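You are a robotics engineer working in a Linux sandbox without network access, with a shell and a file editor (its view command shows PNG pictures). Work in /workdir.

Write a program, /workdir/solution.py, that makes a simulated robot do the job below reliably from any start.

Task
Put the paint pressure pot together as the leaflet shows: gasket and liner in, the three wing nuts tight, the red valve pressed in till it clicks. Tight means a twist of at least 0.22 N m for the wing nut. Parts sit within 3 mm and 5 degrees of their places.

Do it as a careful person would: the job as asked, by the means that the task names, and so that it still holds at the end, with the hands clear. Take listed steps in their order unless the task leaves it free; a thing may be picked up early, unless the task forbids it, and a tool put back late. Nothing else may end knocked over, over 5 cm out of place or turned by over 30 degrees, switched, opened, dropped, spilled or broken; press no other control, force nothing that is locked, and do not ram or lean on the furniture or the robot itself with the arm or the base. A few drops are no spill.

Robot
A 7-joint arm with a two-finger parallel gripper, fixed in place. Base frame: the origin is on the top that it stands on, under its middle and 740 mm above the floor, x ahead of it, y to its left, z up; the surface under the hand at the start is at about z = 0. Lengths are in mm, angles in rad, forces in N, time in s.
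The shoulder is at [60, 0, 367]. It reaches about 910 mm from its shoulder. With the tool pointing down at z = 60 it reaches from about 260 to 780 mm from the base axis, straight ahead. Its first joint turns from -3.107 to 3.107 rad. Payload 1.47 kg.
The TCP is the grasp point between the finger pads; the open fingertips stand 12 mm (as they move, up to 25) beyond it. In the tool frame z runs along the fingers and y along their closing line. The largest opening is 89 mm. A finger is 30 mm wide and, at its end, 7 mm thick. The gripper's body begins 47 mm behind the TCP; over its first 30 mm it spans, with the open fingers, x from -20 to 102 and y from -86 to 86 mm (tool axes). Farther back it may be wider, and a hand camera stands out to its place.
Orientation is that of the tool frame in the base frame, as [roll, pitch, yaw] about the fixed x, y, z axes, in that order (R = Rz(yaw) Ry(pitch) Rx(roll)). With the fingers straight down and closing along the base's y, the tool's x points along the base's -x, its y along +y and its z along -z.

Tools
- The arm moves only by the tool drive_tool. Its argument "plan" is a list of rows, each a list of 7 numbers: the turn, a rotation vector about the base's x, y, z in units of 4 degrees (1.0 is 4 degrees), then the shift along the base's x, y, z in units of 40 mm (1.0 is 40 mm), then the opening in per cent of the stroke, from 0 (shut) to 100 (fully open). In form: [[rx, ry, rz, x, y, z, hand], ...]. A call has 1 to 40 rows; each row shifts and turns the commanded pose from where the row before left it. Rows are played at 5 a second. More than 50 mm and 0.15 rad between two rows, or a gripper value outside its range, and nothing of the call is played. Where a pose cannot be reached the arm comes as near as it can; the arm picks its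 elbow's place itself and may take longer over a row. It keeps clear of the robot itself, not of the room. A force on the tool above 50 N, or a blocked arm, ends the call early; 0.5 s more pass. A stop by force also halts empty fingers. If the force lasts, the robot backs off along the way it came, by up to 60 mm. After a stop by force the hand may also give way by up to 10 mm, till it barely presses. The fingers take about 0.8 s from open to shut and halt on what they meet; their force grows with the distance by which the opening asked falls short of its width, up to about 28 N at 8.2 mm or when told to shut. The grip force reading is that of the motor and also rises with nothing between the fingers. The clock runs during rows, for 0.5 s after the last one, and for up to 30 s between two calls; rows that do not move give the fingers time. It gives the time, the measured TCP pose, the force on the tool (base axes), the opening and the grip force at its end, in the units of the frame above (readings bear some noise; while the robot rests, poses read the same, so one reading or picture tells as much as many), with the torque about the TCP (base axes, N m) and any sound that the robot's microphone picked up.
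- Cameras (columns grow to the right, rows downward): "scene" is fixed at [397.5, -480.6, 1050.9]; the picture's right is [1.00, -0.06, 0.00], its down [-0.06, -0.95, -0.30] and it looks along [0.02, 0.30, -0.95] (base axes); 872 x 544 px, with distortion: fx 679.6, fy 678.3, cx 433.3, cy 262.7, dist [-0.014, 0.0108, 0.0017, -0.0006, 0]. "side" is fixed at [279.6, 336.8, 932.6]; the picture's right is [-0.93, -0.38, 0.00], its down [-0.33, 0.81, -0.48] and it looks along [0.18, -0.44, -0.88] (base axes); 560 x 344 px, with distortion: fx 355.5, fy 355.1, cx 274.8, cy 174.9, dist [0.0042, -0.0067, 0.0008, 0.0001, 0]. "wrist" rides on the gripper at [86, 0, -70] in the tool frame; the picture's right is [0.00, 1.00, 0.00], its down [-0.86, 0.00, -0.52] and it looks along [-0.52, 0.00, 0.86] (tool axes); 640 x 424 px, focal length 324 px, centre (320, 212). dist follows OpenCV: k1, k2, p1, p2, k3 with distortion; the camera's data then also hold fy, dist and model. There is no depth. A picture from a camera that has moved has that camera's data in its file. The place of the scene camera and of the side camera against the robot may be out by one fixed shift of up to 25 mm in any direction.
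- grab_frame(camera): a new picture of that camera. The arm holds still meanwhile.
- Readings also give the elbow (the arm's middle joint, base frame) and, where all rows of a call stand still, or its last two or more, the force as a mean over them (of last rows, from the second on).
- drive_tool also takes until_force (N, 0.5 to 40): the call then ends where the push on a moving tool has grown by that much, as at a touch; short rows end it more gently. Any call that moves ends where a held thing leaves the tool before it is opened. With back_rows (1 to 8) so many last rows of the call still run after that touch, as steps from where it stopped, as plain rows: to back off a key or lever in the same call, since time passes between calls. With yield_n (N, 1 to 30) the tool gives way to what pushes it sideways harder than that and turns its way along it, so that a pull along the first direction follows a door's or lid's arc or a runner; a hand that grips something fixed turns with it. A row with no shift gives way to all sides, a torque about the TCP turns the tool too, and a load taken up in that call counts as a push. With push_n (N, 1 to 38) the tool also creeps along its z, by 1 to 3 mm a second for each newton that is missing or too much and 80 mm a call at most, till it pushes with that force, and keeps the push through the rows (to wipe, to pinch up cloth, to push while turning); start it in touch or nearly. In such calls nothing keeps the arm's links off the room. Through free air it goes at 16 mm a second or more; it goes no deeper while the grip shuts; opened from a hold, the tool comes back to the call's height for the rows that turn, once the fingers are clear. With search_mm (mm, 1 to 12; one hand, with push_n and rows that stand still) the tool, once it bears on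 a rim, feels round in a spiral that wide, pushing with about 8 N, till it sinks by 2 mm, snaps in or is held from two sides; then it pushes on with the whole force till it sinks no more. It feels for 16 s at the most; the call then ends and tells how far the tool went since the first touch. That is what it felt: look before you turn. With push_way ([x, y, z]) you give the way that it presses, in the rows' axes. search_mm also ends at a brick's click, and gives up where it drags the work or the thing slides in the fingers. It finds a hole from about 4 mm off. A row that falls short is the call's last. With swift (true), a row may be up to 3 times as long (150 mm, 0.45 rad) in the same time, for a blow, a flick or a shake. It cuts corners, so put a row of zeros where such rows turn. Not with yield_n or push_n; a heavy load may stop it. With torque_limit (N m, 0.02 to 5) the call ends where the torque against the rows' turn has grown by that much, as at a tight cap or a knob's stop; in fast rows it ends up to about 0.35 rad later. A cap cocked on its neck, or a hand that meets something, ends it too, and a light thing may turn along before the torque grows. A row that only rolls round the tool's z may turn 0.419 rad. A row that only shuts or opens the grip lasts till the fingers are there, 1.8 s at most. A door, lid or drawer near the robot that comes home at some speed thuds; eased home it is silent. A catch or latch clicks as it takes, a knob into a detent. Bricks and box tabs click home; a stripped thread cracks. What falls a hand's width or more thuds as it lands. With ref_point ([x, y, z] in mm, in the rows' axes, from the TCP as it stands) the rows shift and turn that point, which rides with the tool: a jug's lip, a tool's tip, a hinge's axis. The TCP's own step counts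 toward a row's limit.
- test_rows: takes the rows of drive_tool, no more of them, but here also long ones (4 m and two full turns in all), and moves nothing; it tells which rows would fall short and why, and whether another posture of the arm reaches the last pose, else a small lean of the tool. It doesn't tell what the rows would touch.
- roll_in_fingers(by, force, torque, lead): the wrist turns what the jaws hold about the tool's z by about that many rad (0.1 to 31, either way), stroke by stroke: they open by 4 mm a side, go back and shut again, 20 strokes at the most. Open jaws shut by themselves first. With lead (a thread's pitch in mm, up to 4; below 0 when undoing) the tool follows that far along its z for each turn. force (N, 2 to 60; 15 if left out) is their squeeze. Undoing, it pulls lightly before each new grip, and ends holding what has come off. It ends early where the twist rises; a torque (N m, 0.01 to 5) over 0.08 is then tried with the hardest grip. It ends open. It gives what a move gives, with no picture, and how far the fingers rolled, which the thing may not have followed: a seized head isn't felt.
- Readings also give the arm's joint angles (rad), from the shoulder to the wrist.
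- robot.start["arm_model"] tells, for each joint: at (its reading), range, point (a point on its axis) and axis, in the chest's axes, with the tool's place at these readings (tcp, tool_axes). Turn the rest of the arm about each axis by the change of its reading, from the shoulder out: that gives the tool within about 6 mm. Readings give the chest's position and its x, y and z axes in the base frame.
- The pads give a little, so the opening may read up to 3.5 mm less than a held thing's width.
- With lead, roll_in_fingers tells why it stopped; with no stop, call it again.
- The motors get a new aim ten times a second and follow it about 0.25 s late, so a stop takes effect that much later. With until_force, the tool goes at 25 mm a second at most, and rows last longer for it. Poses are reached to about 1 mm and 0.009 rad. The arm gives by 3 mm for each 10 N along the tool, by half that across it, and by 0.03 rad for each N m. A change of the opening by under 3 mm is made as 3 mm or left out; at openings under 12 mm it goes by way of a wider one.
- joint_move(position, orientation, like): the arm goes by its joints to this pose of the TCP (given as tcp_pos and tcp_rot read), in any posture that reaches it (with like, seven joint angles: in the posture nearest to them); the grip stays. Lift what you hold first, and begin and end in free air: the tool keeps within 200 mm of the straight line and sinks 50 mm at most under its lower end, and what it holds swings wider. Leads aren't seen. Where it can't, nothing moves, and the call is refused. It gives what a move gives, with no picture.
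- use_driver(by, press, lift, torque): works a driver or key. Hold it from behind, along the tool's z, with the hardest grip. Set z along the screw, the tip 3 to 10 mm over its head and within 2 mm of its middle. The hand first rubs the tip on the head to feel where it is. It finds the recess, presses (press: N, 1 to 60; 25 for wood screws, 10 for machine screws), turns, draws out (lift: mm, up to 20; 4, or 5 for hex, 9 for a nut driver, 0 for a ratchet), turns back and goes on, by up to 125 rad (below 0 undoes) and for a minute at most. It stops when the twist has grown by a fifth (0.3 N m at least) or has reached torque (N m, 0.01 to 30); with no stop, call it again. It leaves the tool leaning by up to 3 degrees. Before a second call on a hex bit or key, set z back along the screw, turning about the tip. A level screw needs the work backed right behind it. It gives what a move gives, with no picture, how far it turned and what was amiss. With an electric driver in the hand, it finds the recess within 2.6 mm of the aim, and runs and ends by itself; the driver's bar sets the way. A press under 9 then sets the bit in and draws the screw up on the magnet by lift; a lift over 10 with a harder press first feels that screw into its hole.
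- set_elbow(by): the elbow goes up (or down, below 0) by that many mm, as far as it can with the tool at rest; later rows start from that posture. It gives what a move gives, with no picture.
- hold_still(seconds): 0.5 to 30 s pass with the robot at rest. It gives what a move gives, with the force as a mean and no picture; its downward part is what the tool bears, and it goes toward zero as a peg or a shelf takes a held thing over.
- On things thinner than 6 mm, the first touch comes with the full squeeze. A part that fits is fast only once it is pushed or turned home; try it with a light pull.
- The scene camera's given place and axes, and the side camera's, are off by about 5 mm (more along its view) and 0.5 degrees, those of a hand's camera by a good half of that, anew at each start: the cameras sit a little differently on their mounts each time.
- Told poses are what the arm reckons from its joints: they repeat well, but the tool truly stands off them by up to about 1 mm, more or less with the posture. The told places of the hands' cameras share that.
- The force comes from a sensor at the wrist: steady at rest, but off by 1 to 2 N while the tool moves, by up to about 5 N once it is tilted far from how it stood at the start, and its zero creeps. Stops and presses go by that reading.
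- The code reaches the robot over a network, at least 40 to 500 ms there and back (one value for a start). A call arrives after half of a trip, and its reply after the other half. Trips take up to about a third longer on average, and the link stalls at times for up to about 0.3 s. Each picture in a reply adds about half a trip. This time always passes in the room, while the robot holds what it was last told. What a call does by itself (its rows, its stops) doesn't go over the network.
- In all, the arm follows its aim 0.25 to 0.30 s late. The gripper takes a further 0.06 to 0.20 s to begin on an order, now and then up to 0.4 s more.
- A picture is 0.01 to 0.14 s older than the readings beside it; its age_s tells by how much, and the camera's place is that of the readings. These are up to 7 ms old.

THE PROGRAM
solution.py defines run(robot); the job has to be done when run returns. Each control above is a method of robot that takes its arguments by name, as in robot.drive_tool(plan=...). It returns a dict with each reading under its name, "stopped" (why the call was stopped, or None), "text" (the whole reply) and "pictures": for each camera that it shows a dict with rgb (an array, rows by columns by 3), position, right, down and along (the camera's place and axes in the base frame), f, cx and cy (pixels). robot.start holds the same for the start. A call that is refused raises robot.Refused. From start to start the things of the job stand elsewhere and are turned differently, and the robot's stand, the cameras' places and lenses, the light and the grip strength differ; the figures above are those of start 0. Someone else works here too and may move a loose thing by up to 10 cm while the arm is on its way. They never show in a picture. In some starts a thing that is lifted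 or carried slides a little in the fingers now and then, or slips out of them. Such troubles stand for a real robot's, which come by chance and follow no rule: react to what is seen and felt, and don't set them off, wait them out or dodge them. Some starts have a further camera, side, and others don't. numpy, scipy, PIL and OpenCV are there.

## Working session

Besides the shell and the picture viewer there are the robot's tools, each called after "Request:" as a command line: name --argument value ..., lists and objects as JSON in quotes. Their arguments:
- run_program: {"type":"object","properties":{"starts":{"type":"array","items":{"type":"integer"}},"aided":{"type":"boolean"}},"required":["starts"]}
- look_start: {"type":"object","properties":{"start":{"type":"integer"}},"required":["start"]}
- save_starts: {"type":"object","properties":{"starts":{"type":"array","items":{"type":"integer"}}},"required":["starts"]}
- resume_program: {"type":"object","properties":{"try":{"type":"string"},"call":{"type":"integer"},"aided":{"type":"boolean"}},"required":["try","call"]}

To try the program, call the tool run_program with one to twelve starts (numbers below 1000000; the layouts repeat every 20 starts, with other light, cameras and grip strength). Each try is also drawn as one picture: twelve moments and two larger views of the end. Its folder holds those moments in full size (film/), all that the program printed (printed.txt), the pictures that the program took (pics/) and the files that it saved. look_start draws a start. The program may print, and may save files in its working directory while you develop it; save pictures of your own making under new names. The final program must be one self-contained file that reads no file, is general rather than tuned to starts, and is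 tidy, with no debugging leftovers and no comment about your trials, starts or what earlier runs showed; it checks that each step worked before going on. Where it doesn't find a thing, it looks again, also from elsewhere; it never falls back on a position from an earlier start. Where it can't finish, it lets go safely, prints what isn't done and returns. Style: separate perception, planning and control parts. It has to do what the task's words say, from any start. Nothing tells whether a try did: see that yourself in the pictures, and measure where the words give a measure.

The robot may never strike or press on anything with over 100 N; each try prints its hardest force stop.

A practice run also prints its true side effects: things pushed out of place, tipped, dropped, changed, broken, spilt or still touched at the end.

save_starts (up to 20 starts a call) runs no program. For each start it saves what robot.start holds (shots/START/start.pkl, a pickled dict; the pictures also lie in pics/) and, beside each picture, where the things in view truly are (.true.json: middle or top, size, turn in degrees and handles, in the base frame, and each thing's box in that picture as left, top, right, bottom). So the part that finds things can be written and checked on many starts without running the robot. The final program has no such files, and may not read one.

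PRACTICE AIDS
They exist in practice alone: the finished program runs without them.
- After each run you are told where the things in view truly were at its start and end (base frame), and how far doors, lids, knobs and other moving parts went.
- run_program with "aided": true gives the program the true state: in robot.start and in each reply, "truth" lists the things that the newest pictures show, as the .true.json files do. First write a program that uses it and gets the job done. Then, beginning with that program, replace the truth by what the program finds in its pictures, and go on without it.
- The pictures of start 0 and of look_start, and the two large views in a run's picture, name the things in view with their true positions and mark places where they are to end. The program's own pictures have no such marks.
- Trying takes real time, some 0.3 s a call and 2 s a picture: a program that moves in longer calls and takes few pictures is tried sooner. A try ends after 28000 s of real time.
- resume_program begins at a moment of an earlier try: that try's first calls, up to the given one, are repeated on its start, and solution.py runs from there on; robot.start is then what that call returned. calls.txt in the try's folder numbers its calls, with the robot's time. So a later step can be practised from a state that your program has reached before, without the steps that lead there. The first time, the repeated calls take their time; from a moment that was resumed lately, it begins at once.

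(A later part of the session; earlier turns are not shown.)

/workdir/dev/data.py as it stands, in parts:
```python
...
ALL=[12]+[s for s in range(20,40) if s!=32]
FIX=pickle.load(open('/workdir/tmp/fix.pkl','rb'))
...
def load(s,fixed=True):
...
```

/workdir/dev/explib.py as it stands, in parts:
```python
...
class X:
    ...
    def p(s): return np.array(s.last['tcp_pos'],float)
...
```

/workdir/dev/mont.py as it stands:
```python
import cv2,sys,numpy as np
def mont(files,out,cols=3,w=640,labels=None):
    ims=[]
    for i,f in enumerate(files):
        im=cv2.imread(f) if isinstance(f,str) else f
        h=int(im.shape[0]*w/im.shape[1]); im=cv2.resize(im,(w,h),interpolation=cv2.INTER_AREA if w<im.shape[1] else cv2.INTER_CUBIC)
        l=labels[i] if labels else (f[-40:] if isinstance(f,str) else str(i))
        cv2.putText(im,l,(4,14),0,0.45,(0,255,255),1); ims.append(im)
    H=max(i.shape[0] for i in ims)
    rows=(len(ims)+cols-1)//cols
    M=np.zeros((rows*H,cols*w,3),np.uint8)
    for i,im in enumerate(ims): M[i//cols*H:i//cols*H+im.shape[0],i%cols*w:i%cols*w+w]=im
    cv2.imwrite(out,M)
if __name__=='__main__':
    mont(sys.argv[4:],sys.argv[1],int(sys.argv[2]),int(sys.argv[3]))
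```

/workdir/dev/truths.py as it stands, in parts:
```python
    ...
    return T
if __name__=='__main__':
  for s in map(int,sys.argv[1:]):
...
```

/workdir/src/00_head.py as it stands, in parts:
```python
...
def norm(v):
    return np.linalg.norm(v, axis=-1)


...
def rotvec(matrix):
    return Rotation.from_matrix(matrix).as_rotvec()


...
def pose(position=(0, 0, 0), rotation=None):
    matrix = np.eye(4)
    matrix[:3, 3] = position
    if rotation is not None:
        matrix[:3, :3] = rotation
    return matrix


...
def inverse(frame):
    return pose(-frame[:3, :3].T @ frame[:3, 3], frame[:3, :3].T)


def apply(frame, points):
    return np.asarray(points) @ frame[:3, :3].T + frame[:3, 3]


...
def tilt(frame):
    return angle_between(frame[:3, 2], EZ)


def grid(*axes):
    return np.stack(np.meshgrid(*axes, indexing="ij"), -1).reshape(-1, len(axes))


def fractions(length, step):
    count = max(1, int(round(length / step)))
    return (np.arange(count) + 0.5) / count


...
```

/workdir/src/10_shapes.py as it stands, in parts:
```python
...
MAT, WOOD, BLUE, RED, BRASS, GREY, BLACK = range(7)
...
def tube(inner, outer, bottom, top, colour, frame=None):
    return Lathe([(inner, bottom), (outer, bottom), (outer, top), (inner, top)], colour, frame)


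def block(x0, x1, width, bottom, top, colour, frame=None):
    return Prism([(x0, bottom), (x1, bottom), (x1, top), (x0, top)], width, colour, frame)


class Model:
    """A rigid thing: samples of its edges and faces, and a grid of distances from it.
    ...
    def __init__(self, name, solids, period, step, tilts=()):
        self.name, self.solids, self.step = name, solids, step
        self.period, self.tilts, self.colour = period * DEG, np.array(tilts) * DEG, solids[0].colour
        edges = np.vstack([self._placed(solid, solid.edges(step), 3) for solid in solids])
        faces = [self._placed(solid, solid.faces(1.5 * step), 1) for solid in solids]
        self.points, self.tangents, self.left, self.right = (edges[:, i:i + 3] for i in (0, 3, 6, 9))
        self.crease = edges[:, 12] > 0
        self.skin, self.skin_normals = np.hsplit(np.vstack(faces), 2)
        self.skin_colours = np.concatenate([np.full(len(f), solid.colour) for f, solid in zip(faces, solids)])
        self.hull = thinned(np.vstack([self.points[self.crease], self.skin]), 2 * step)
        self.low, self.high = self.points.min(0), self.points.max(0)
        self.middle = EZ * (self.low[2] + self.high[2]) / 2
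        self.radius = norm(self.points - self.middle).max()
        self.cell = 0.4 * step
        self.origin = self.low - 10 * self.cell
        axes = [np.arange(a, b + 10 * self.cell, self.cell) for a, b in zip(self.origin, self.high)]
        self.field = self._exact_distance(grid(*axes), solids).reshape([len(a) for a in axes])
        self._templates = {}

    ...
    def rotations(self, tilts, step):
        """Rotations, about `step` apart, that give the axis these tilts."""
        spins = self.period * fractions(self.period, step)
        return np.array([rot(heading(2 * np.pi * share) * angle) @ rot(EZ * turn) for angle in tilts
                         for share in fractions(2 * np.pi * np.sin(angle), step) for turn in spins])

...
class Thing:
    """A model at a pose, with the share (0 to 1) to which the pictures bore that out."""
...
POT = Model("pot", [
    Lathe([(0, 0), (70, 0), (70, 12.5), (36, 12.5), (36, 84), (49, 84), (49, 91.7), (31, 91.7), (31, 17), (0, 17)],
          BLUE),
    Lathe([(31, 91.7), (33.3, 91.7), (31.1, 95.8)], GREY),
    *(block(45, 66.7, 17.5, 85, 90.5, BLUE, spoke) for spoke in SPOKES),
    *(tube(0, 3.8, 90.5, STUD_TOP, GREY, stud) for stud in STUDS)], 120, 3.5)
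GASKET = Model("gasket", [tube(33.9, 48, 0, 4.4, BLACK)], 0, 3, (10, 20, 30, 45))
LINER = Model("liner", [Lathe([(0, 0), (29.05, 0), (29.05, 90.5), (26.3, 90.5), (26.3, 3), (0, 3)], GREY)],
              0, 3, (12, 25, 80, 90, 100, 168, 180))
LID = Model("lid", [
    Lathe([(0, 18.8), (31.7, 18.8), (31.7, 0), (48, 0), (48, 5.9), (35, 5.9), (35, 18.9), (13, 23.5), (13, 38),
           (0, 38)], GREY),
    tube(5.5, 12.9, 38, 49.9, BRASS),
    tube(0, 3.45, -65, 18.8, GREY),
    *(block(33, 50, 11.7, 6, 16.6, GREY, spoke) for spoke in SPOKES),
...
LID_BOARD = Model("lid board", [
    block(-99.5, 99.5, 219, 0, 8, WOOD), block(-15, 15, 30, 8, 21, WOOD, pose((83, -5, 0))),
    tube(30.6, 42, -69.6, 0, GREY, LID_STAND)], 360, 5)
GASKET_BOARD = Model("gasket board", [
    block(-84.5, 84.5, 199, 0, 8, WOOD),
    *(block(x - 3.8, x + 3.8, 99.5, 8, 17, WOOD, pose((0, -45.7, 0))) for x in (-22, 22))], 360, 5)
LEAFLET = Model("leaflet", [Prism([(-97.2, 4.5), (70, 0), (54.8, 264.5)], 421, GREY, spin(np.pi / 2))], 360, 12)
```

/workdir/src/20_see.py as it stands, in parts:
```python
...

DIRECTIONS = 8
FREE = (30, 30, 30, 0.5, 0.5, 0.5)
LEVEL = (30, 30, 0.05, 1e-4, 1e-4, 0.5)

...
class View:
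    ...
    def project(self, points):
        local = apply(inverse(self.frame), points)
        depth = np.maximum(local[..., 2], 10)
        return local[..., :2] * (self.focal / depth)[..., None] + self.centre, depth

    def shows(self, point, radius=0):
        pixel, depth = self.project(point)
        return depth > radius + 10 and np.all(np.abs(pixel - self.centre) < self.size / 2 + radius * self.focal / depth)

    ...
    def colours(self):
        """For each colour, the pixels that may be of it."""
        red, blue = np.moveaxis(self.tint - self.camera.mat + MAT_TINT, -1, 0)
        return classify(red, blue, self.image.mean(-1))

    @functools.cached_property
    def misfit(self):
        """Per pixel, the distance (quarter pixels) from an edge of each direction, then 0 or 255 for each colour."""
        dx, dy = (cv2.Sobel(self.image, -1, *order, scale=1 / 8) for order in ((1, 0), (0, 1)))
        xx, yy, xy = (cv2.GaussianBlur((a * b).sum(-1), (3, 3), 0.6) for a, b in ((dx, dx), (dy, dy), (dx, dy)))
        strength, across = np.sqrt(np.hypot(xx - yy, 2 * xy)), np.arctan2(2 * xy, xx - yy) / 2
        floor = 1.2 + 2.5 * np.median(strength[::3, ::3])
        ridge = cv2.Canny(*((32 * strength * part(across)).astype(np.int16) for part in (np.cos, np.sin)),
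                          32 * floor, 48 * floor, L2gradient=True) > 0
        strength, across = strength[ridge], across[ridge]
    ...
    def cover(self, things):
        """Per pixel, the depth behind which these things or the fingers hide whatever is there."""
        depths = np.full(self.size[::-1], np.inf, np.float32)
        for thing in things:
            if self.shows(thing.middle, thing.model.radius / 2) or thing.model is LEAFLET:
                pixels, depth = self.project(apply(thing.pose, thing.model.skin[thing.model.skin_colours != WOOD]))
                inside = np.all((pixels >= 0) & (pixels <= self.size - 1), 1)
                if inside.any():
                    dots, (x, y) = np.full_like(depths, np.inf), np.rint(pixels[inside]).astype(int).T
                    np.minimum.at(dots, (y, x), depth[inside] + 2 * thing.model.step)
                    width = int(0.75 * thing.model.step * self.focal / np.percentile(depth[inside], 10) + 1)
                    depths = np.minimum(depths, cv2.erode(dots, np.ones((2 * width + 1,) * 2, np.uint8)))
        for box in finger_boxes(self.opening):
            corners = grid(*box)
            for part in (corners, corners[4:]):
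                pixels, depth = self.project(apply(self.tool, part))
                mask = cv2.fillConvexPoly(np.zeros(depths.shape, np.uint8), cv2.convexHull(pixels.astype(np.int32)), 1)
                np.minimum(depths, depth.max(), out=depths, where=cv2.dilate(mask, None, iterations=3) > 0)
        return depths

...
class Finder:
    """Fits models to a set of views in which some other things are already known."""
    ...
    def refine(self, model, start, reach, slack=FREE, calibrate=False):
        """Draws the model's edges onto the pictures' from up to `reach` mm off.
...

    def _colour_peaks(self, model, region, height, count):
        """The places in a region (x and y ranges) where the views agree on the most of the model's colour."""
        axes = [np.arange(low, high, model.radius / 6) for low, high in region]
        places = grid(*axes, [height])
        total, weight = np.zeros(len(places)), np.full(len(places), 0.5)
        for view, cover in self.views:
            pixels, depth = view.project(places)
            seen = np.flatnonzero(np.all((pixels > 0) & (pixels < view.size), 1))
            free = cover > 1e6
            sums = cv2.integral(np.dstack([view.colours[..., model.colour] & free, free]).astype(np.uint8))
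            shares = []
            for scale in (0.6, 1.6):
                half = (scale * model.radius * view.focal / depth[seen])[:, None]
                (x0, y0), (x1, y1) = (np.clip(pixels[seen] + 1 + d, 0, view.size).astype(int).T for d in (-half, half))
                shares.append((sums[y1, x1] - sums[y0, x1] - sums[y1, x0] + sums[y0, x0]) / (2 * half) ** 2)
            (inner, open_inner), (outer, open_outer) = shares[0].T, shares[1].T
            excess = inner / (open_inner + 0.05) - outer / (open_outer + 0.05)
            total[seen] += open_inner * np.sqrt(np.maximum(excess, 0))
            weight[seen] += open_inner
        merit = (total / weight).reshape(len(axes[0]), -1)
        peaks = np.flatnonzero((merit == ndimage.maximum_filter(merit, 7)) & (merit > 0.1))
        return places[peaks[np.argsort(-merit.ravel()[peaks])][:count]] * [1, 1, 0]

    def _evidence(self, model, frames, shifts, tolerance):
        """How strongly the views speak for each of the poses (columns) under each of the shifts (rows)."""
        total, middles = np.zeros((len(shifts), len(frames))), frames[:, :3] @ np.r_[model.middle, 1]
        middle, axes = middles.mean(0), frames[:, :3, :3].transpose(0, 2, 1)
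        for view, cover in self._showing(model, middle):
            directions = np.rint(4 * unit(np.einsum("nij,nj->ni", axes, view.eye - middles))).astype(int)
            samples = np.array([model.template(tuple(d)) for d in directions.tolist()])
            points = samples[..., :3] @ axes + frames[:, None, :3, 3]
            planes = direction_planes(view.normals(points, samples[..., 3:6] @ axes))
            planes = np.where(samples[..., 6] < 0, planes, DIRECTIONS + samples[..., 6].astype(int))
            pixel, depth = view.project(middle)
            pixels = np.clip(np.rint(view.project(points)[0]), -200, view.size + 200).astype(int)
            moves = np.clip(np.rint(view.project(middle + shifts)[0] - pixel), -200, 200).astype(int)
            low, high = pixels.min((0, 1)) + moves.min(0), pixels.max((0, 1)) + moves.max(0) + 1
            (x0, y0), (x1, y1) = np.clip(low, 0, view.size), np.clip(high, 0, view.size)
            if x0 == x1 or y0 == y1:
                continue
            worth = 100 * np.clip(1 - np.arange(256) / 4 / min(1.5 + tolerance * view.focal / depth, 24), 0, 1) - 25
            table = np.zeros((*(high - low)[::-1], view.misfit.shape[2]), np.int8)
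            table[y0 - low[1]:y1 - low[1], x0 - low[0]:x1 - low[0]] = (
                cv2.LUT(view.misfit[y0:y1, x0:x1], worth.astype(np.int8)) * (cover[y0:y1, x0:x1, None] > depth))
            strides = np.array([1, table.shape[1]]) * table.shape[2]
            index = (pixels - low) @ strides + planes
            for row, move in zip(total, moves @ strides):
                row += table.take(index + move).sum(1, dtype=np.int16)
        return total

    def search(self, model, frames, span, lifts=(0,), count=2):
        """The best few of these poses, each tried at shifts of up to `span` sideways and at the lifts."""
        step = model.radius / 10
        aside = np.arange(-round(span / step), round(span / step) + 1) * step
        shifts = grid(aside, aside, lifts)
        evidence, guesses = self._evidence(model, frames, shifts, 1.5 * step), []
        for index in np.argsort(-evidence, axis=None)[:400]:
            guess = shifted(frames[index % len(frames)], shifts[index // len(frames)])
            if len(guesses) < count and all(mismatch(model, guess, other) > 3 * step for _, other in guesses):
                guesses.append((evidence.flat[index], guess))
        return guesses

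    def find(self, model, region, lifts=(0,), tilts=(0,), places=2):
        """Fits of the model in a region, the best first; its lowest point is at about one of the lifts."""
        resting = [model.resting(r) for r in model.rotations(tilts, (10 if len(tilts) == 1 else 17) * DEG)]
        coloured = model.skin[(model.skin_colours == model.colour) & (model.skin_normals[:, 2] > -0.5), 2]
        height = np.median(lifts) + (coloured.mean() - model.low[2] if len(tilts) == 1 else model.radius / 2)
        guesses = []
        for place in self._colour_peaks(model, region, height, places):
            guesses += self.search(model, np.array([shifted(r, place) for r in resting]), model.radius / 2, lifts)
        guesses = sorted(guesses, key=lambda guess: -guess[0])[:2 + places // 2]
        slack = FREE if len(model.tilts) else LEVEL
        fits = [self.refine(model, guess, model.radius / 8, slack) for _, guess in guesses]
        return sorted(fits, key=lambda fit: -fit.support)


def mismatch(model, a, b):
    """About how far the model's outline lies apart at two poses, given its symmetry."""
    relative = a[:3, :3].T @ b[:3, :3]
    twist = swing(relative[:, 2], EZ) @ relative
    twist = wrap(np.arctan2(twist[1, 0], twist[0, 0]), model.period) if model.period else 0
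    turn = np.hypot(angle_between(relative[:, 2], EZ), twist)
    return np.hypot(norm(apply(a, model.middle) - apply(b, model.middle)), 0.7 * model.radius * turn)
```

```bash
cd /workdir && python3 - <<'EOF'
s=open('src/20_see.py').read()
s=s.replace('''        red, blue = np.moveaxis(self.tint - self.camera.mat + MAT_TINT, -1, 0)
        return classify(red, blue, self.image.mean(-1))
''','''        red, blue = np.moveaxis(self.tint - self.camera.mat + MAT_TINT, -1, 0)
        light = self.image[..., 1]
        neutral = (np.abs(red + 0.025) < 0.1) & (np.abs(blue + 0.02) < 0.1)
        kinds = {MAT: np.hypot(red - MAT_TINT[0], blue - MAT_TINT[1]) < 0.07,
                 WOOD: (np.abs(red - 0.24) < 0.14) & (np.abs(blue + 0.4) < 0.26),
                 BLUE: (red < -0.05) & (blue > 0.04),
                 RED: (red > 0.3) & (red + blue > 0.2),
                 BRASS: (red < 0.7) & (blue < -0.35 - np.maximum(red, 0)),
                 GREY: neutral | (light > 240),
                 BLACK: neutral & (light < 0.9 * np.median(light[::4, ::4]))}
        return np.dstack([kinds[colour] for colour in sorted(kinds)])
''').replace("DIRECTIONS = 8\n","DIRECTIONS = 8\nMAT_TINT = np.float32([-0.21, -0.12])\n")
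open('src/20_see.py','w').write(s)
EOF
cat > dev/t_survey.py <<'EOF'
from data import *
BENCH=((20,960),(-800,700))
def err(f,T): 
    u=min((u for u in T if u.model is f.model),key=lambda u:norm(apply(f.pose,u.off)-u.t['centre']),default=None)
    if u is None: return -1
    return mismatch(f.model,f.pose,u.pose) if not u.t['tilt'] else norm(apply(f.pose,u.off)-u.t['centre'])
def show(n,fits,T,t0): print('  ',n,'%.1fs'%(time.time()-t0),' '.join('%.2f/%.0f'%(f.support,err(f,T))+('T%.0f'%(tilt(f.pose)/DEG) if tilt(f.pose)>.1 else '') for f in fits),flush=True)
if __name__=='__main__':
  for s in [int(a) for a in sys.argv[1:]] or ALL:
    vs,T=load(s,False); sv=vs[:9]; known=[]; print(s)
    for m,lifts,n in((LEAFLET,(0,),4),(POT,(0,),2),(LID_BOARD,(0,),3),(GASKET_BOARD,(0,),3),(GASKET,(0,8,17),4),(LID,(13,),4),(LINER,(0,8),4),(VALVE,(0,8,21),3),(NUT,(0,8),12)):
        t0=time.time(); fits=Finder(sv,known).find(m,BENCH,lifts,places=n); show(m.name,fits,T,t0); known.append(fits[0])
        if m is POT:
            t0=time.time(); F=Finder([v for v in vs if v.tag=='pot'],[]); p=F.refine(POT,fits[0].pose,8,LEVEL,True); p=F.refine(POT,p.pose,3,LEVEL,True); show('cal',[p],T,t0); e=inverse(FIX[s])@vs[0].camera.error; print('   ',e[:3,3],rotvec(e[:3,:3])/DEG)
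            known=[Finder(sv,[]).refine(LEAFLET,known[0].pose,10,LEVEL),p]
EOF
python3 dev/t_survey.py 12 20 21 27
```

```text
12
   leaflet 2.3s 0.21/972 0.21/525 0.19/540 0.08/789
   pot 1.3s 0.81/4 0.59/38 0.12/357
   cal 1.6s 0.83/0
    [ 0.72  0.03 -0.61] [-0.04 -0.22  0.37]
   lid board 0.9s 0.95/1 0.33/589 0.17/613
   gasket board 0.5s 0.61/3 0.48/556 0.31/145
   gasket 0.4s 0.19/220T25 0.17/293T16 0.15/215T19 0.14/287T8
   lid 0.6s 0.24/272 0.23/25 0.22/4 0.21/231
   liner 0.4s 0.91/2 0.64/9 0.44/388 0.23/390
   valve 0.3s 0.78/2 0.77/6 0.24/292
   wing nut 1.2s 0.65/2 0.65/3 0.30/446T6 0.28/523 0.27/449 0.27/505T12 0.24/559T15 0.22/552T11
20
   leaflet 2.4s 0.29/939 0.22/565 0.11/304 0.08/766
   pot 0.9s 0.62/7 0.49/53 0.13/358
   cal 1.8s 0.83/1
    [-0.19  0.6  -0.33] [ 0.13  0.07 -0.18]
   lid board 1.0s 0.67/2 0.32/593 0.19/634
   gasket board 0.7s 0.66/2 0.55/286 0.49/595
   gasket 0.4s 0.21/466T7 0.19/295T13 0.17/460 0.03/285
   lid 0.9s 0.22/404T9 0.21/353 0.11/420T6 0.11/420T8
   liner 0.7s 0.77/4 0.63/5 0.14/668 0.10/674
   valve 0.7s 0.64/9 0.64/5 0.32/1062T7
   wing nut 1.3s 0.32/162T10 0.31/158 0.31/337 0.27/335 0.26/491T10 0.26/601 0.21/586T13 0.20/496
21
   leaflet 2.5s 0.26/986 0.23/536 0.23/528 0.17/809
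   pot 1.2s 0.86/4 0.62/27 0.13/371
   cal 1.7s 0.82/1
    [ 0.36  0.51 -0.39] [ 0.11 -0.11  0.05]
   lid board 0.8s 0.74/1 0.35/580 0.31/620
   gasket board 0.6s 0.67/2 0.49/287 0.45/534
   gasket 0.4s 0.17/251T13 0.17/210T9 0.16/203T12 0.13/191T9
   lid 0.7s 0.79/2 0.48/52 0.15/574T7 0.14/574T7
   liner 0.6s 0.92/1 0.92/1 0.31/177 0.21/182
   valve 0.7s 0.71/2 0.71/2 0.22/416
   wing nut 1.2s 0.74/2 0.73/2 0.67/2 0.67/2 0.65/1 0.58/3 0.32/301T7 0.24/298T8
27
   leaflet 2.3s 0.24/976 0.23/574 0.18/524 0.03/861
   pot 1.2s 0.81/5 0.61/64 0.20/894
   cal 1.8s 0.81/0
    [-0.18  0.4  -0.37] [ 0.08  0.06 -0.03]
   lid board 0.6s 0.92/1 0.38/539 0.32/583
   gasket board 0.6s 0.68/1 0.58/287 0.54/517
   gasket 0.4s 0.29/718T7 0.28/716 0.18/277T13 0.13/281T17
   lid 0.6s 0.21/310T6 0.21/314T6 0.20/525T9 0.19/550
   liner 0.6s 0.92/1 0.37/12 0.26/132 0.22/134
   valve 0.6s 0.80/1 0.79/1 0.66/444T17
   wing nut 1.2s 0.69/1 0.69/1 0.64/3 0.29/550T6 0.28/521T20 0.25/585T7 0.23/546T12 0.22/507T7
```

```bash
cd /workdir && python3 - <<'EOF'
s=open('src/20_see.py').read()
a=s.index('    def _colour_peaks'); b=s.index('    def _evidence')
s=s[:a]+'''    def _colour_peaks(self, model, region, height, count):
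        """The places in a region (x and y ranges) where the views agree on a patch of the model's colour."""
        axes = [np.arange(low, high, model.patch / 4) for low, high in region]
        places = grid(*axes, [height])
        total, weight = np.zeros(len(places)), np.full(len(places), 0.5)
        for view, cover in self.views:
            pixels, depth = view.project(places)
            seen = np.flatnonzero(np.all((pixels > 0) & (pixels < view.size), 1))
            free, shares = np.isinf(cover), []
            sums = cv2.integral(np.dstack([view.colours[..., model.colour] & free, free]).astype(np.uint8))
            for scale in (1.1, 2.4):
                half = (scale * model.patch * view.focal / depth[seen])[:, None]
                (x0, y0), (x1, y1) = (np.clip(pixels[seen] + 1 + d, 0, view.size).astype(int).T for d in (-half, half))
                shares.append((sums[y1, x1] - sums[y0, x1] - sums[y1, x0] + sums[y0, x0]) / (2 * half) ** 2)
            (inner, open_inner), (outer, open_outer) = shares[0].T, shares[1].T
            excess = inner / (open_inner + 0.05) - 1.5 * outer / (open_outer + 0.05)
            total[seen] += open_inner * np.sqrt(np.maximum(excess, 0))
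            weight[seen] += open_inner
        merit = (total / weight).reshape(len(axes[0]), -1)
        peaks = np.flatnonzero((merit == ndimage.maximum_filter(merit, 9)) & (merit > 0.08))
        return places[peaks[np.argsort(-merit.ravel()[peaks])][:count]] * [1, 1, 0]

'''+s[b:]
a=s.index('    def find('); b=s.index('def mismatch')
s=s[:a]+'''    def find(self, model, region, lifts=(0,), tilts=(0,), peaks=0):
        """Distinct fits of the model in a region, the best first; its lowest point is at about one of the lifts.

        It is sought at so many patches of its colour, or with no number given, all over the region.
        """
        resting = np.array([model.resting(r) for r in model.rotations(tilts, (10 if len(tilts) == 1 else 17) * DEG)])
        if peaks:
            height = np.median(lifts) + np.median(resting[:, 2] @ np.r_[model.patch_middle, 1])
            places = self._colour_peaks(model, region, height, peaks)
        else:
            places = grid(*(low + (high - low) * fractions(high - low, model.radius) for low, high in region), [0])
        guesses = [guess for place in places for guess in self.search(model, pose(place) @ resting, 0.6, lifts)]
        fits, slack = [], FREE if len(model.tilts) else LEVEL
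        for _, guess in sorted(guesses, key=lambda guess: -guess[0])[:max(4, peaks)]:
            fits.append(self.refine(model, guess, model.radius / 7, slack))
        fits.sort(key=lambda fit: -fit.support)
        return [fit for i, fit in enumerate(fits) if all(norm(fit.middle - f.middle) > model.patch for f in fits[:i])]


'''+s[b:]
s=s.replace('''each tried at shifts of up to `span` sideways and at the lifts."""''','''each tried at the lifts and shifted sideways by up to `span` radii."""''').replace("aside = np.arange(-round(span / step), round(span / step) + 1) * step","aside = np.arange(-round(10 * span), round(10 * span) + 1) * step")
s=s.replace('''            if self.shows(thing.middle, thing.model.radius / 2) or thing.model is LEAFLET:
                pixels, depth = self.project(apply(thing.pose, thing.model.skin[thing.model.skin_colours != WOOD]))
                inside = np.all((pixels >= 0) & (pixels <= self.size - 1), 1)
                if inside.any():
                    dots, (x, y) = np.full_like(depths, np.inf), np.rint(pixels[inside]).astype(int).T
                    np.minimum.at(dots, (y, x), depth[inside] + 2 * thing.model.step)
                    width = int(0.75 * thing.model.step * self.focal / np.percentile(depth[inside], 10) + 1)
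                    depths = np.minimum(depths, cv2.erode(dots, np.ones((2 * width + 1,) * 2, np.uint8)))
''','''            pixels, depth = self.project(apply(thing.pose, thing.model.skin[thing.model.skin_colours != WOOD]))
            inside = np.all((pixels >= 0) & (pixels <= self.size - 1), 1) & (depth > 40)
            if inside.any():
                dots, (x, y) = np.full_like(depths, 1e6), np.rint(pixels[inside]).astype(int).T
                np.minimum.at(dots, (y, x), depth[inside] + 2 * thing.model.step)
                width = int(0.75 * thing.model.step * self.focal / np.percentile(depth[inside], 10) + 1)
                depths = np.minimum(depths, cv2.erode(dots, np.ones((2 * width + 1,) * 2, np.uint8)))
''').replace("np.full(self.size[::-1], np.inf, np.float32)","np.full(self.size[::-1], 1e6, np.float32)").replace("np.isinf(cover)","cover > 1e5")
open('src/20_see.py','w').write(s)
s=open('src/10_shapes.py').read()
s=s.replace('''        self.low, self.high =''','''        coloured = self.skin[self.skin_colours == self.colour]
        self.patch_middle, self.patch = coloured.mean(0), np.sqrt(coloured.var(0).sum())
        self.low, self.high =''')
s+='''ROBOT_FOOT = Model("robot's foot", [
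    block(-140, 130, 340, 55, 100, BLACK, pose((0, 40, 0))), tube(0, 130, 0, 55, GREY),
    tube(0, 63, 100, 300, GREY, pose((60, 0, 0)))], 360, 10)
'''
open('src/10_shapes.py','w').write(s)
s=open('dev/t_survey.py').read()
s=s.replace("known=[]; print","known=[Thing(ROBOT_FOOT,pose())]; print").replace("places=n","peaks=n").replace("(LEAFLET,(0,),4),(POT,(0,),2),(LID_BOARD,(0,),3),(GASKET_BOARD,(0,),3),(GASKET,(0,8,17),4),(LID,(13,),4),(LINER,(0,8),4)","(LEAFLET,(0,),0),(POT,(0,),2),(GASKET,(0,8,17),4),(LINER,(0,8),4),(LID,(13,),4),(LID_BOARD,(0,),3),(GASKET_BOARD,(0,),3)").replace("known=[Finder(sv,[]).refine(LEAFLET,known[0].pose,10,LEVEL),p]","known[1:]=[Finder(sv,[]).refine(LEAFLET,known[1].pose,10,LEVEL),p]; show('leaf',known[1:2],T,t0)")
s=s.replace("; known.append(fits[0])","""
        if fits[0].support<0.6 and len(m.tilts):
            t0=time.time(); fits=sorted(fits+Finder(sv,known).find(m,BENCH,(0,9,18),np.r_[0,m.tilts],peaks=n),key=lambda f:-f.support); show(' any',fits,T,t0)
        known.append(fits[0])""")
open('dev/t_survey.py','w').write(s)
EOF
(python3 dev/t_survey.py 12 20 21 22 23 24 25 26 27 28 > tmp/o1 2>&1 &  python3 dev/t_survey.py 29 30 31 33 34 35 36 37 38 39 > tmp/o2 2>&1; wait); cat tmp/o1 tmp/o2 | awk '/^[0-9]/{s=$1;next}{print $1,$2,s,$0}' | sed 's/  */ /g' | sort -s -k1,1 | cut -d' ' -f3- | cut -c1-110
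```

```text
12 [ 0.73 0.02 -0.62] [-0.04 -0.23 0.37]
21 [ 0.35 0.51 -0.39] [ 0.11 -0.11 0.05]
22 [ 0.8 0.36 -0.51] [ 0.06 -0.26 0.38]
23 [ 0.22 0.08 -0.43] [-0.02 -0.08 0.15]
24 [ 0.41 0.27 -0.48] [ 0.04 -0.12 0.03]
28 [ 1.03 -0.29 -0.74] [-0.13 -0.37 0.91]
29 [ 0.18 0.56 -0.26] [ 0.11 -0.04 -0.02]
30 [ 0.2 0.38 -0.45] [ 0.06 -0.04 -0.1 ]
31 [ 0.13 0.22 -0.44] [ 0.02 -0.04 0.05]
33 [ 0.04 0.79 -0.27] [ 0.2 -0.01 -0.03]
35 [ 0.16 -0.11 -0.61] [-0.1 -0.09 0.55]
37 [ 0.03 0.27 -0.44] [ 0.03 -0.01 0.01]
39 [ 0.31 0.29 -0.52] [ 0.03 -0.09 0.03]
25 [-0.01 0.22 -0.46] [ 0.03 0.01 -0.1 ]
34 [-0.02 0.2 -0.38] [ 0.03 0.01 -0.03]
36 [-0.03 0.43 -0.41] [ 0.08 0.02 -0.07]
38 [-0.08 0.31 -0.52] [0.04 0.02 0.08]
26 [-0.12 0.58 -0.35] [ 0.13 0.05 -0.19]
27 [-0.17 0.41 -0.37] [ 0.08 0.06 -0.03]
20 [-0.19 0.6 -0.33] [ 0.13 0.07 -0.18]
12 any 4.5s 0.82/17T180 0.33/9T8 0.24/314T106 0.17/286 0.16/280T104
20 any 2.8s 0.48/8T25 0.46/5 0.42/3 0.42/422T94 0.42/4T6 0.35/173T90 0.34/500T26 0.34/173T8 0.34/255T27 0.33/1
23 any 2.4s 0.23/426T153 0.20/438 0.20/919T76 0.16/907T94 0.09/886T8
27 any 2.6s 0.30/618T105 0.26/319T66 0.22/300 0.19/589T8
28 any 0.9s 0.60/7 0.58/9T8 0.23/164T30 0.17/155T14
28 any 1.7s 0.60/3 0.59/2 0.56/12T11 0.30/300T51 0.20/316T43 0.15/844T15
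28 any 4.4s 0.60/2T6 0.60/3T9 0.59/4T12 0.59/4T12 0.56/3T11 0.54/4 0.29/475T77 0.28/902T81 0.23/661T76 0.21/64
35 any 3.1s 0.60/1T56 0.32/258T152 0.26/244T6 0.24/22
35 any 1.4s 0.55/6 0.55/6 0.23/228T7 0.23/228T7 0.23/222T7 0.22/225
12 cal 1.7s 0.83/0
20 cal 1.3s 0.83/1
21 cal 1.9s 0.82/1
22 cal 2.1s 0.81/1
23 cal 2.0s 0.82/1
24 cal 1.9s 0.82/1
25 cal 1.7s 0.82/1
26 cal 1.5s 0.81/1
27 cal 1.7s 0.81/0
28 cal 2.1s 0.81/2
29 cal 1.8s 0.77/2
30 cal 1.8s 0.83/1
31 cal 1.3s 0.83/1
33 cal 2.1s 0.85/1
34 cal 2.1s 0.81/1
35 cal 1.9s 0.79/1
36 cal 1.8s 0.82/1
37 cal 1.6s 0.83/1
38 cal 2.0s 0.77/2
39 cal 1.9s 0.81/1
12 gasket 0.7s 0.82/3 0.30/539T10
12 gasket board 0.9s 0.64/3 0.55/588
20 gasket 0.5s 0.74/3 0.13/461
20 gasket board 0.6s 0.69/2 0.63/615
21 gasket 0.7s 0.86/1 0.24/546
21 gasket board 0.9s 0.78/1 0.57/534
22 gasket 0.5s 0.83/3 0.32/700T9
22 gasket board 0.8s 0.76/1 0.43/561
23 gasket 0.7s 0.77/1 0.14/171T13 0.07/480T18
23 gasket board 0.8s 0.80/586 0.72/1
24 gasket 0.5s 0.86/2 0.32/682T9
24 gasket board 0.7s 0.77/1 0.67/626
25 gasket 0.6s 0.86/2 0.16/428 0.12/466T8
25 gasket board 0.6s 0.80/2 0.55/636
26 gasket 0.4s 0.86/1 0.18/337T7
26 gasket board 0.6s 0.78/1 0.54/595
27 gasket 0.4s 0.84/1 0.37/536T14
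27 gasket board 0.7s 0.77/1 0.66/547
28 gasket 0.7s 0.60/7 0.17/155T14
28 gasket board 1.0s 0.57/6 0.49/548
29 gasket 0.7s 0.78/2 0.19/333 0.17/125T9
29 gasket board 0.9s 0.77/2 0.52/635
30 gasket 0.7s 0.85/1 0.16/383 0.15/230T8
30 gasket board 0.7s 0.80/1 0.66/513
31 gasket 0.5s 0.87/2 0.28/564T7
31 gasket board 0.7s 0.83/1 0.48/550
33 gasket 0.8s 0.87/2 0.18/119
33 gasket board 0.9s 0.77/1 0.65/593
34 gasket 0.7s 0.86/1 0.18/152T14
34 gasket board 1.0s 0.79/1 0.56/515
35 gasket 0.6s 0.70/3 0.27/594T10
35 gasket board 0.9s 0.70/4 0.52/595
36 gasket 0.5s 0.85/1 0.31/489T12
36 gasket board 0.6s 0.79/2 0.51/505
37 gasket 0.6s 0.85/1 0.14/227
37 gasket board 0.5s 0.77/1 0.59/622
38 gasket 0.7s 0.82/2 0.30/573T14
38 gasket board 0.9s 0.74/3 0.56/580
39 gasket 0.8s 0.84/2 0.20/196T15
39 gasket board 0.8s 0.75/1 0.57/590
12 leaf 1.9s 0.22/484
20 leaf 1.5s 0.37/309
21 leaf 2.0s 0.93/2
22 leaf 2.3s 0.27/962
23 leaf 2.2s 0.13/505
24 leaf 2.0s 0.24/279
25 leaf 1.9s 0.22/305
26 leaf 1.6s 0.25/483
27 leaf 1.9s 0.28/503
28 leaf 2.3s 0.37/576
29 leaf 1.9s 0.22/494
30 leaf 1.9s 0.36/333
31 leaf 1.5s 0.31/999
33 leaf 2.3s 0.19/326
34 leaf 2.3s 0.18/560
35 leaf 2.1s 0.22/497
36 leaf 2.0s 0.17/510
37 leaf 1.7s 0.20/498
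38 leaf 2.2s 0.22/577
39 leaf 2.1s 0.20/312
12 leaflet 4.6s 0.22/484 0.09/496
20 leaflet 3.5s 0.36/313
21 leaflet 3.8s 0.82/6
22 leaflet 4.6s 0.28/958 0.27/574 0.12/1028
23 leaflet 4.6s 0.14/505 0.14/481
24 leaflet 3.5s 0.23/278 0.05/944
25 leaflet 3.8s 0.24/304 0.06/509
26 leaflet 3.6s 0.24/483 0.17/334 0.05/452
27 leaflet 4.1s 0.24/505
28 leaflet 4.5s 0.32/577 0.05/270
29 leaflet 4.5s 0.24/496 0.09/444
30 leaflet 3.9s 0.32/331
31 leaflet 2.9s 0.29/998 0.15/1045
33 leaflet 4.5s 0.19/327 0.03/451
34 leaflet 4.7s 0.18/560
35 leaflet 4.4s 0.20/497 0.09/239 0.07/262
36 leaflet 3.9s 0.19/510
37 leaflet 3.0s 0.21/498 0.06/292
38 leaflet 3.5s 0.24/576
39 leaflet 4.2s 0.21/314 0.17/886
12 lid 0.8s 0.33/9T8 0.17/286
12 lid board 1.1s 0.95/1 0.30/582
20 lid 0.4s 0.82/2 0.22/404
20 lid board 0.6s 0.85/3 0.32/593
21 lid 0.7s 0.79/2 0.07/923T17 0.06/916T11
21 lid board 1.1s 0.93/1 0.45/580
22 lid 0.7s 0.81/2 0.20/499
22 lid board 0.8s 0.87/3 0.49/588
23 lid 0.6s 0.20/438 0.09/886T8
23 lid board 0.9s 0.90/2 0.30/659
24 lid 0.5s 0.81/1 0.19/460T14
24 lid board 0.7s 0.87/1 0.48/632
25 lid 0.5s 0.81/1 0.20/457T10
25 lid board 0.7s 0.91/1 0.35/583
26 lid 0.4s 0.84/2 0.23/268T7 0.16/486
26 lid board 0.6s 0.92/1 0.34/578
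27 lid 0.5s 0.22/300 0.19/589T8
27 lid board 0.8s 0.92/1 0.42/539
28 lid 0.7s 0.65/2 0.10/933
28 lid board 1.1s 0.70/1 0.22/635
29 lid 0.8s 0.75/2 0.24/263
29 lid board 1.1s 0.86/2 0.44/628
30 lid 0.6s 0.82/1 0.20/332T6
30 lid board 0.7s 0.87/1 0.43/496
31 lid 0.6s 0.83/1 0.22/472
31 lid board 0.6s 0.87/1 0.50/603
33 lid 0.6s 0.84/1 0.22/342
33 lid board 1.1s 0.87/2 0.40/620
34 lid 0.8s 0.81/1 0.24/432
34 lid board 1.0s 0.88/1 0.42/554
35 lid 0.8s 0.26/244T6 0.24/22
35 lid board 0.9s 0.89/1 0.38/662
36 lid 0.5s 0.80/2 0.22/353
36 lid board 0.6s 0.90/1 0.36/543
37 lid 0.4s 0.78/1 0.28/252 0.21/491T6
37 lid board 0.6s 0.86/0 0.44/657
38 lid 0.7s 0.77/2 0.22/378
38 lid board 1.1s 0.88/1 0.30/563
39 lid 0.7s 0.81/1 0.21/425
39 lid board 1.0s 0.92/1 0.22/645
12 liner 0.7s 0.90/1 0.43/388
20 liner 0.5s 0.76/3 0.31/384
21 liner 0.7s 0.92/1 0.36/564
22 liner 0.7s 0.86/1 0.31/373 0.29/385
23 liner 0.6s 0.86/1T9 0.28/204
24 liner 0.7s 0.89/1 0.28/248
25 liner 0.6s 0.91/1 0.33/143
26 liner 0.5s 0.89/1 0.37/305
27 liner 0.4s 0.92/1 0.42/451 0.34/132
28 liner 0.6s 0.69/5T7 0.29/560
29 liner 0.7s 0.91/2 0.35/240
30 liner 0.5s 0.92/1 0.41/411 0.30/151T6
31 liner 0.6s 0.90/0 0.28/427
33 liner 0.7s 0.90/0 0.41/367
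34 liner 0.7s 0.63/8 0.31/564
35 liner 0.6s 0.82/2 0.40/196 0.34/354
36 liner 0.5s 0.91/2T9 0.39/232
37 liner 0.4s 0.90/0 0.38/217T7
38 liner 0.7s 0.82/2 0.41/390
39 liner 0.7s 0.91/1 0.31/147
12 pot 1.1s 0.80/4 0.19/300 0.15/312
20 pot 0.5s 0.62/7 0.19/360
21 pot 0.9s 0.86/4 0.11/465
22 pot 0.7s 0.77/3 0.20/1146
23 pot 0.9s 0.82/3 0.11/380
24 pot 0.7s 0.72/2 0.18/872
25 pot 0.8s 0.79/1 0.14/399
26 pot 0.6s 0.70/1 0.17/354
27 pot 0.7s 0.81/5 0.15/890
28 pot 1.1s 0.65/7 0.10/497
29 pot 0.9s 0.65/4 0.18/327
30 pot 0.9s 0.87/3 0.19/362
31 pot 0.4s 0.82/1 0.21/1112
33 pot 0.9s 0.81/0 0.17/246
34 pot 1.0s 0.85/1 0.17/293
35 pot 1.1s 0.47/7 0.17/301
36 pot 0.9s 0.86/2 0.16/306
37 pot 0.5s 0.82/1 0.28/357 0.14/361
38 pot 0.7s 0.79/5 0.25/216
39 pot 0.8s 0.79/5 0.18/317
12 valve 0.9s 0.77/4 0.24/292 0.20/299
20 valve 0.6s 0.64/9 0.64/4 0.30/1062T6
21 valve 1.0s 0.71/2 0.19/872T7
22 valve 1.1s 0.69/2 0.39/349T6 0.37/343
23 valve 1.0s 0.68/3 0.34/503T10
24 valve 0.9s 0.77/1 0.26/168 0.23/167
25 valve 0.5s 0.85/1 0.44/1257T18 0.44/1250T18
26 valve 0.6s 0.87/2 0.27/284
27 valve 1.1s 0.80/1 0.23/405
28 valve 1.1s 0.60/3 0.15/844T15
29 valve 0.8s 0.74/3 0.61/16 0.25/301T18 0.20/301
30 valve 0.6s 0.69/1 0.33/1018
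31 valve 1.0s 0.88/1 0.25/347T9 0.24/354T8
33 valve 1.0s 0.77/1 0.32/318 0.26/303
34 valve 1.1s 0.83/1 0.18/1099T6 0.09/1097
35 valve 1.1s 0.55/6 0.23/228T7 0.22/225
36 valve 0.6s 0.80/1 0.27/119T6
37 valve 0.6s 0.81/1 0.26/177T8
38 valve 0.9s 0.75/3 0.60/17 0.31/1058T10 0.23/1066T8
39 valve 1.0s 0.83/1 0.71/11 0.46/232T8 0.27/230T15
12 wing nut 1.4s 0.71/6 0.69/2 0.65/2 0.55/12 0.34/449 0.32/320T19 0.30/532 0.29/442T8 0.23/589T6
20 wing nut 0.8s 0.46/5 0.42/3 0.34/173T8 0.26/242 0.25/430T7 0.21/487T12
21 wing nut 1.5s 0.74/2 0.67/2 0.65/1 0.32/429 0.31/441 0.21/465T17 0.14/466T9 0.00/396 0.00/407
22 wing nut 1.5s 0.70/3 0.65/3 0.37/183 0.34/207 0.31/272T7 0.26/450
23 wing nut 1.5s 0.73/1 0.66/3 0.47/471T8 0.25/495T14 0.24/437 0.23/597 0.21/444
24 wing nut 1.4s 0.68/1 0.65/1 0.57/12T10 0.51/1 0.37/84T10 0.37/163T6 0.32/172 0.28/267 0.24/170T7
25 wing nut 0.9s 0.71/2 0.70/2 0.57/1 0.40/287 0.32/314T17 0.29/288 0.23/434
26 wing nut 1.0s 0.67/2T7 0.63/1 0.57/2 0.39/186T13 0.32/182T10 0.29/339 0.27/274T7
27 wing nut 1.6s 0.69/1 0.64/3 0.60/1 0.28/451 0.28/363 0.27/433
28 wing nut 1.7s 0.60/2T6 0.59/4T12 0.54/4 0.21/644 0.21/523T12 0.20/495T17 0.18/652T11 0.13/258T7
29 wing nut 1.4s 0.67/2 0.67/3 0.58/3 0.46/400T11 0.25/451 0.21/437T13 0.19/595T12
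30 wing nut 0.8s 0.68/1 0.58/1 0.56/1 0.42/484 0.31/337 0.27/393 0.26/381T7
31 wing nut 1.0s 0.67/3T9 0.58/6 0.54/5 0.44/364T9 0.39/363 0.34/161 0.31/439 0.25/218T9 0.22/421
33 wing nut 1.5s 0.69/1 0.67/1 0.61/2 0.39/278T18 0.34/407 0.33/251T6 0.32/415T17 0.32/284
34 wing nut 1.5s 0.68/1 0.64/1 0.62/1 0.29/342 0.28/439 0.28/239T8 0.28/338T6 0.22/513
35 wing nut 1.3s 0.69/2 0.62/2 0.60/2T6 0.33/117T9 0.33/104 0.28/107T8
36 wing nut 1.1s 0.67/1 0.67/2 0.38/278 0.31/367 0.27/462T10 0.27/587T6 0.24/359T6
37 wing nut 0.9s 0.65/3T6 0.62/1 0.34/452T16 0.33/383 0.26/448T9 0.25/582T12
38 wing nut 1.3s 0.71/3 0.69/5T6 0.65/6 0.38/239T11 0.24/291 0.21/523
39 wing nut 1.6s 0.73/2 0.70/2 0.66/5 0.40/186 0.29/108 0.24/263
```

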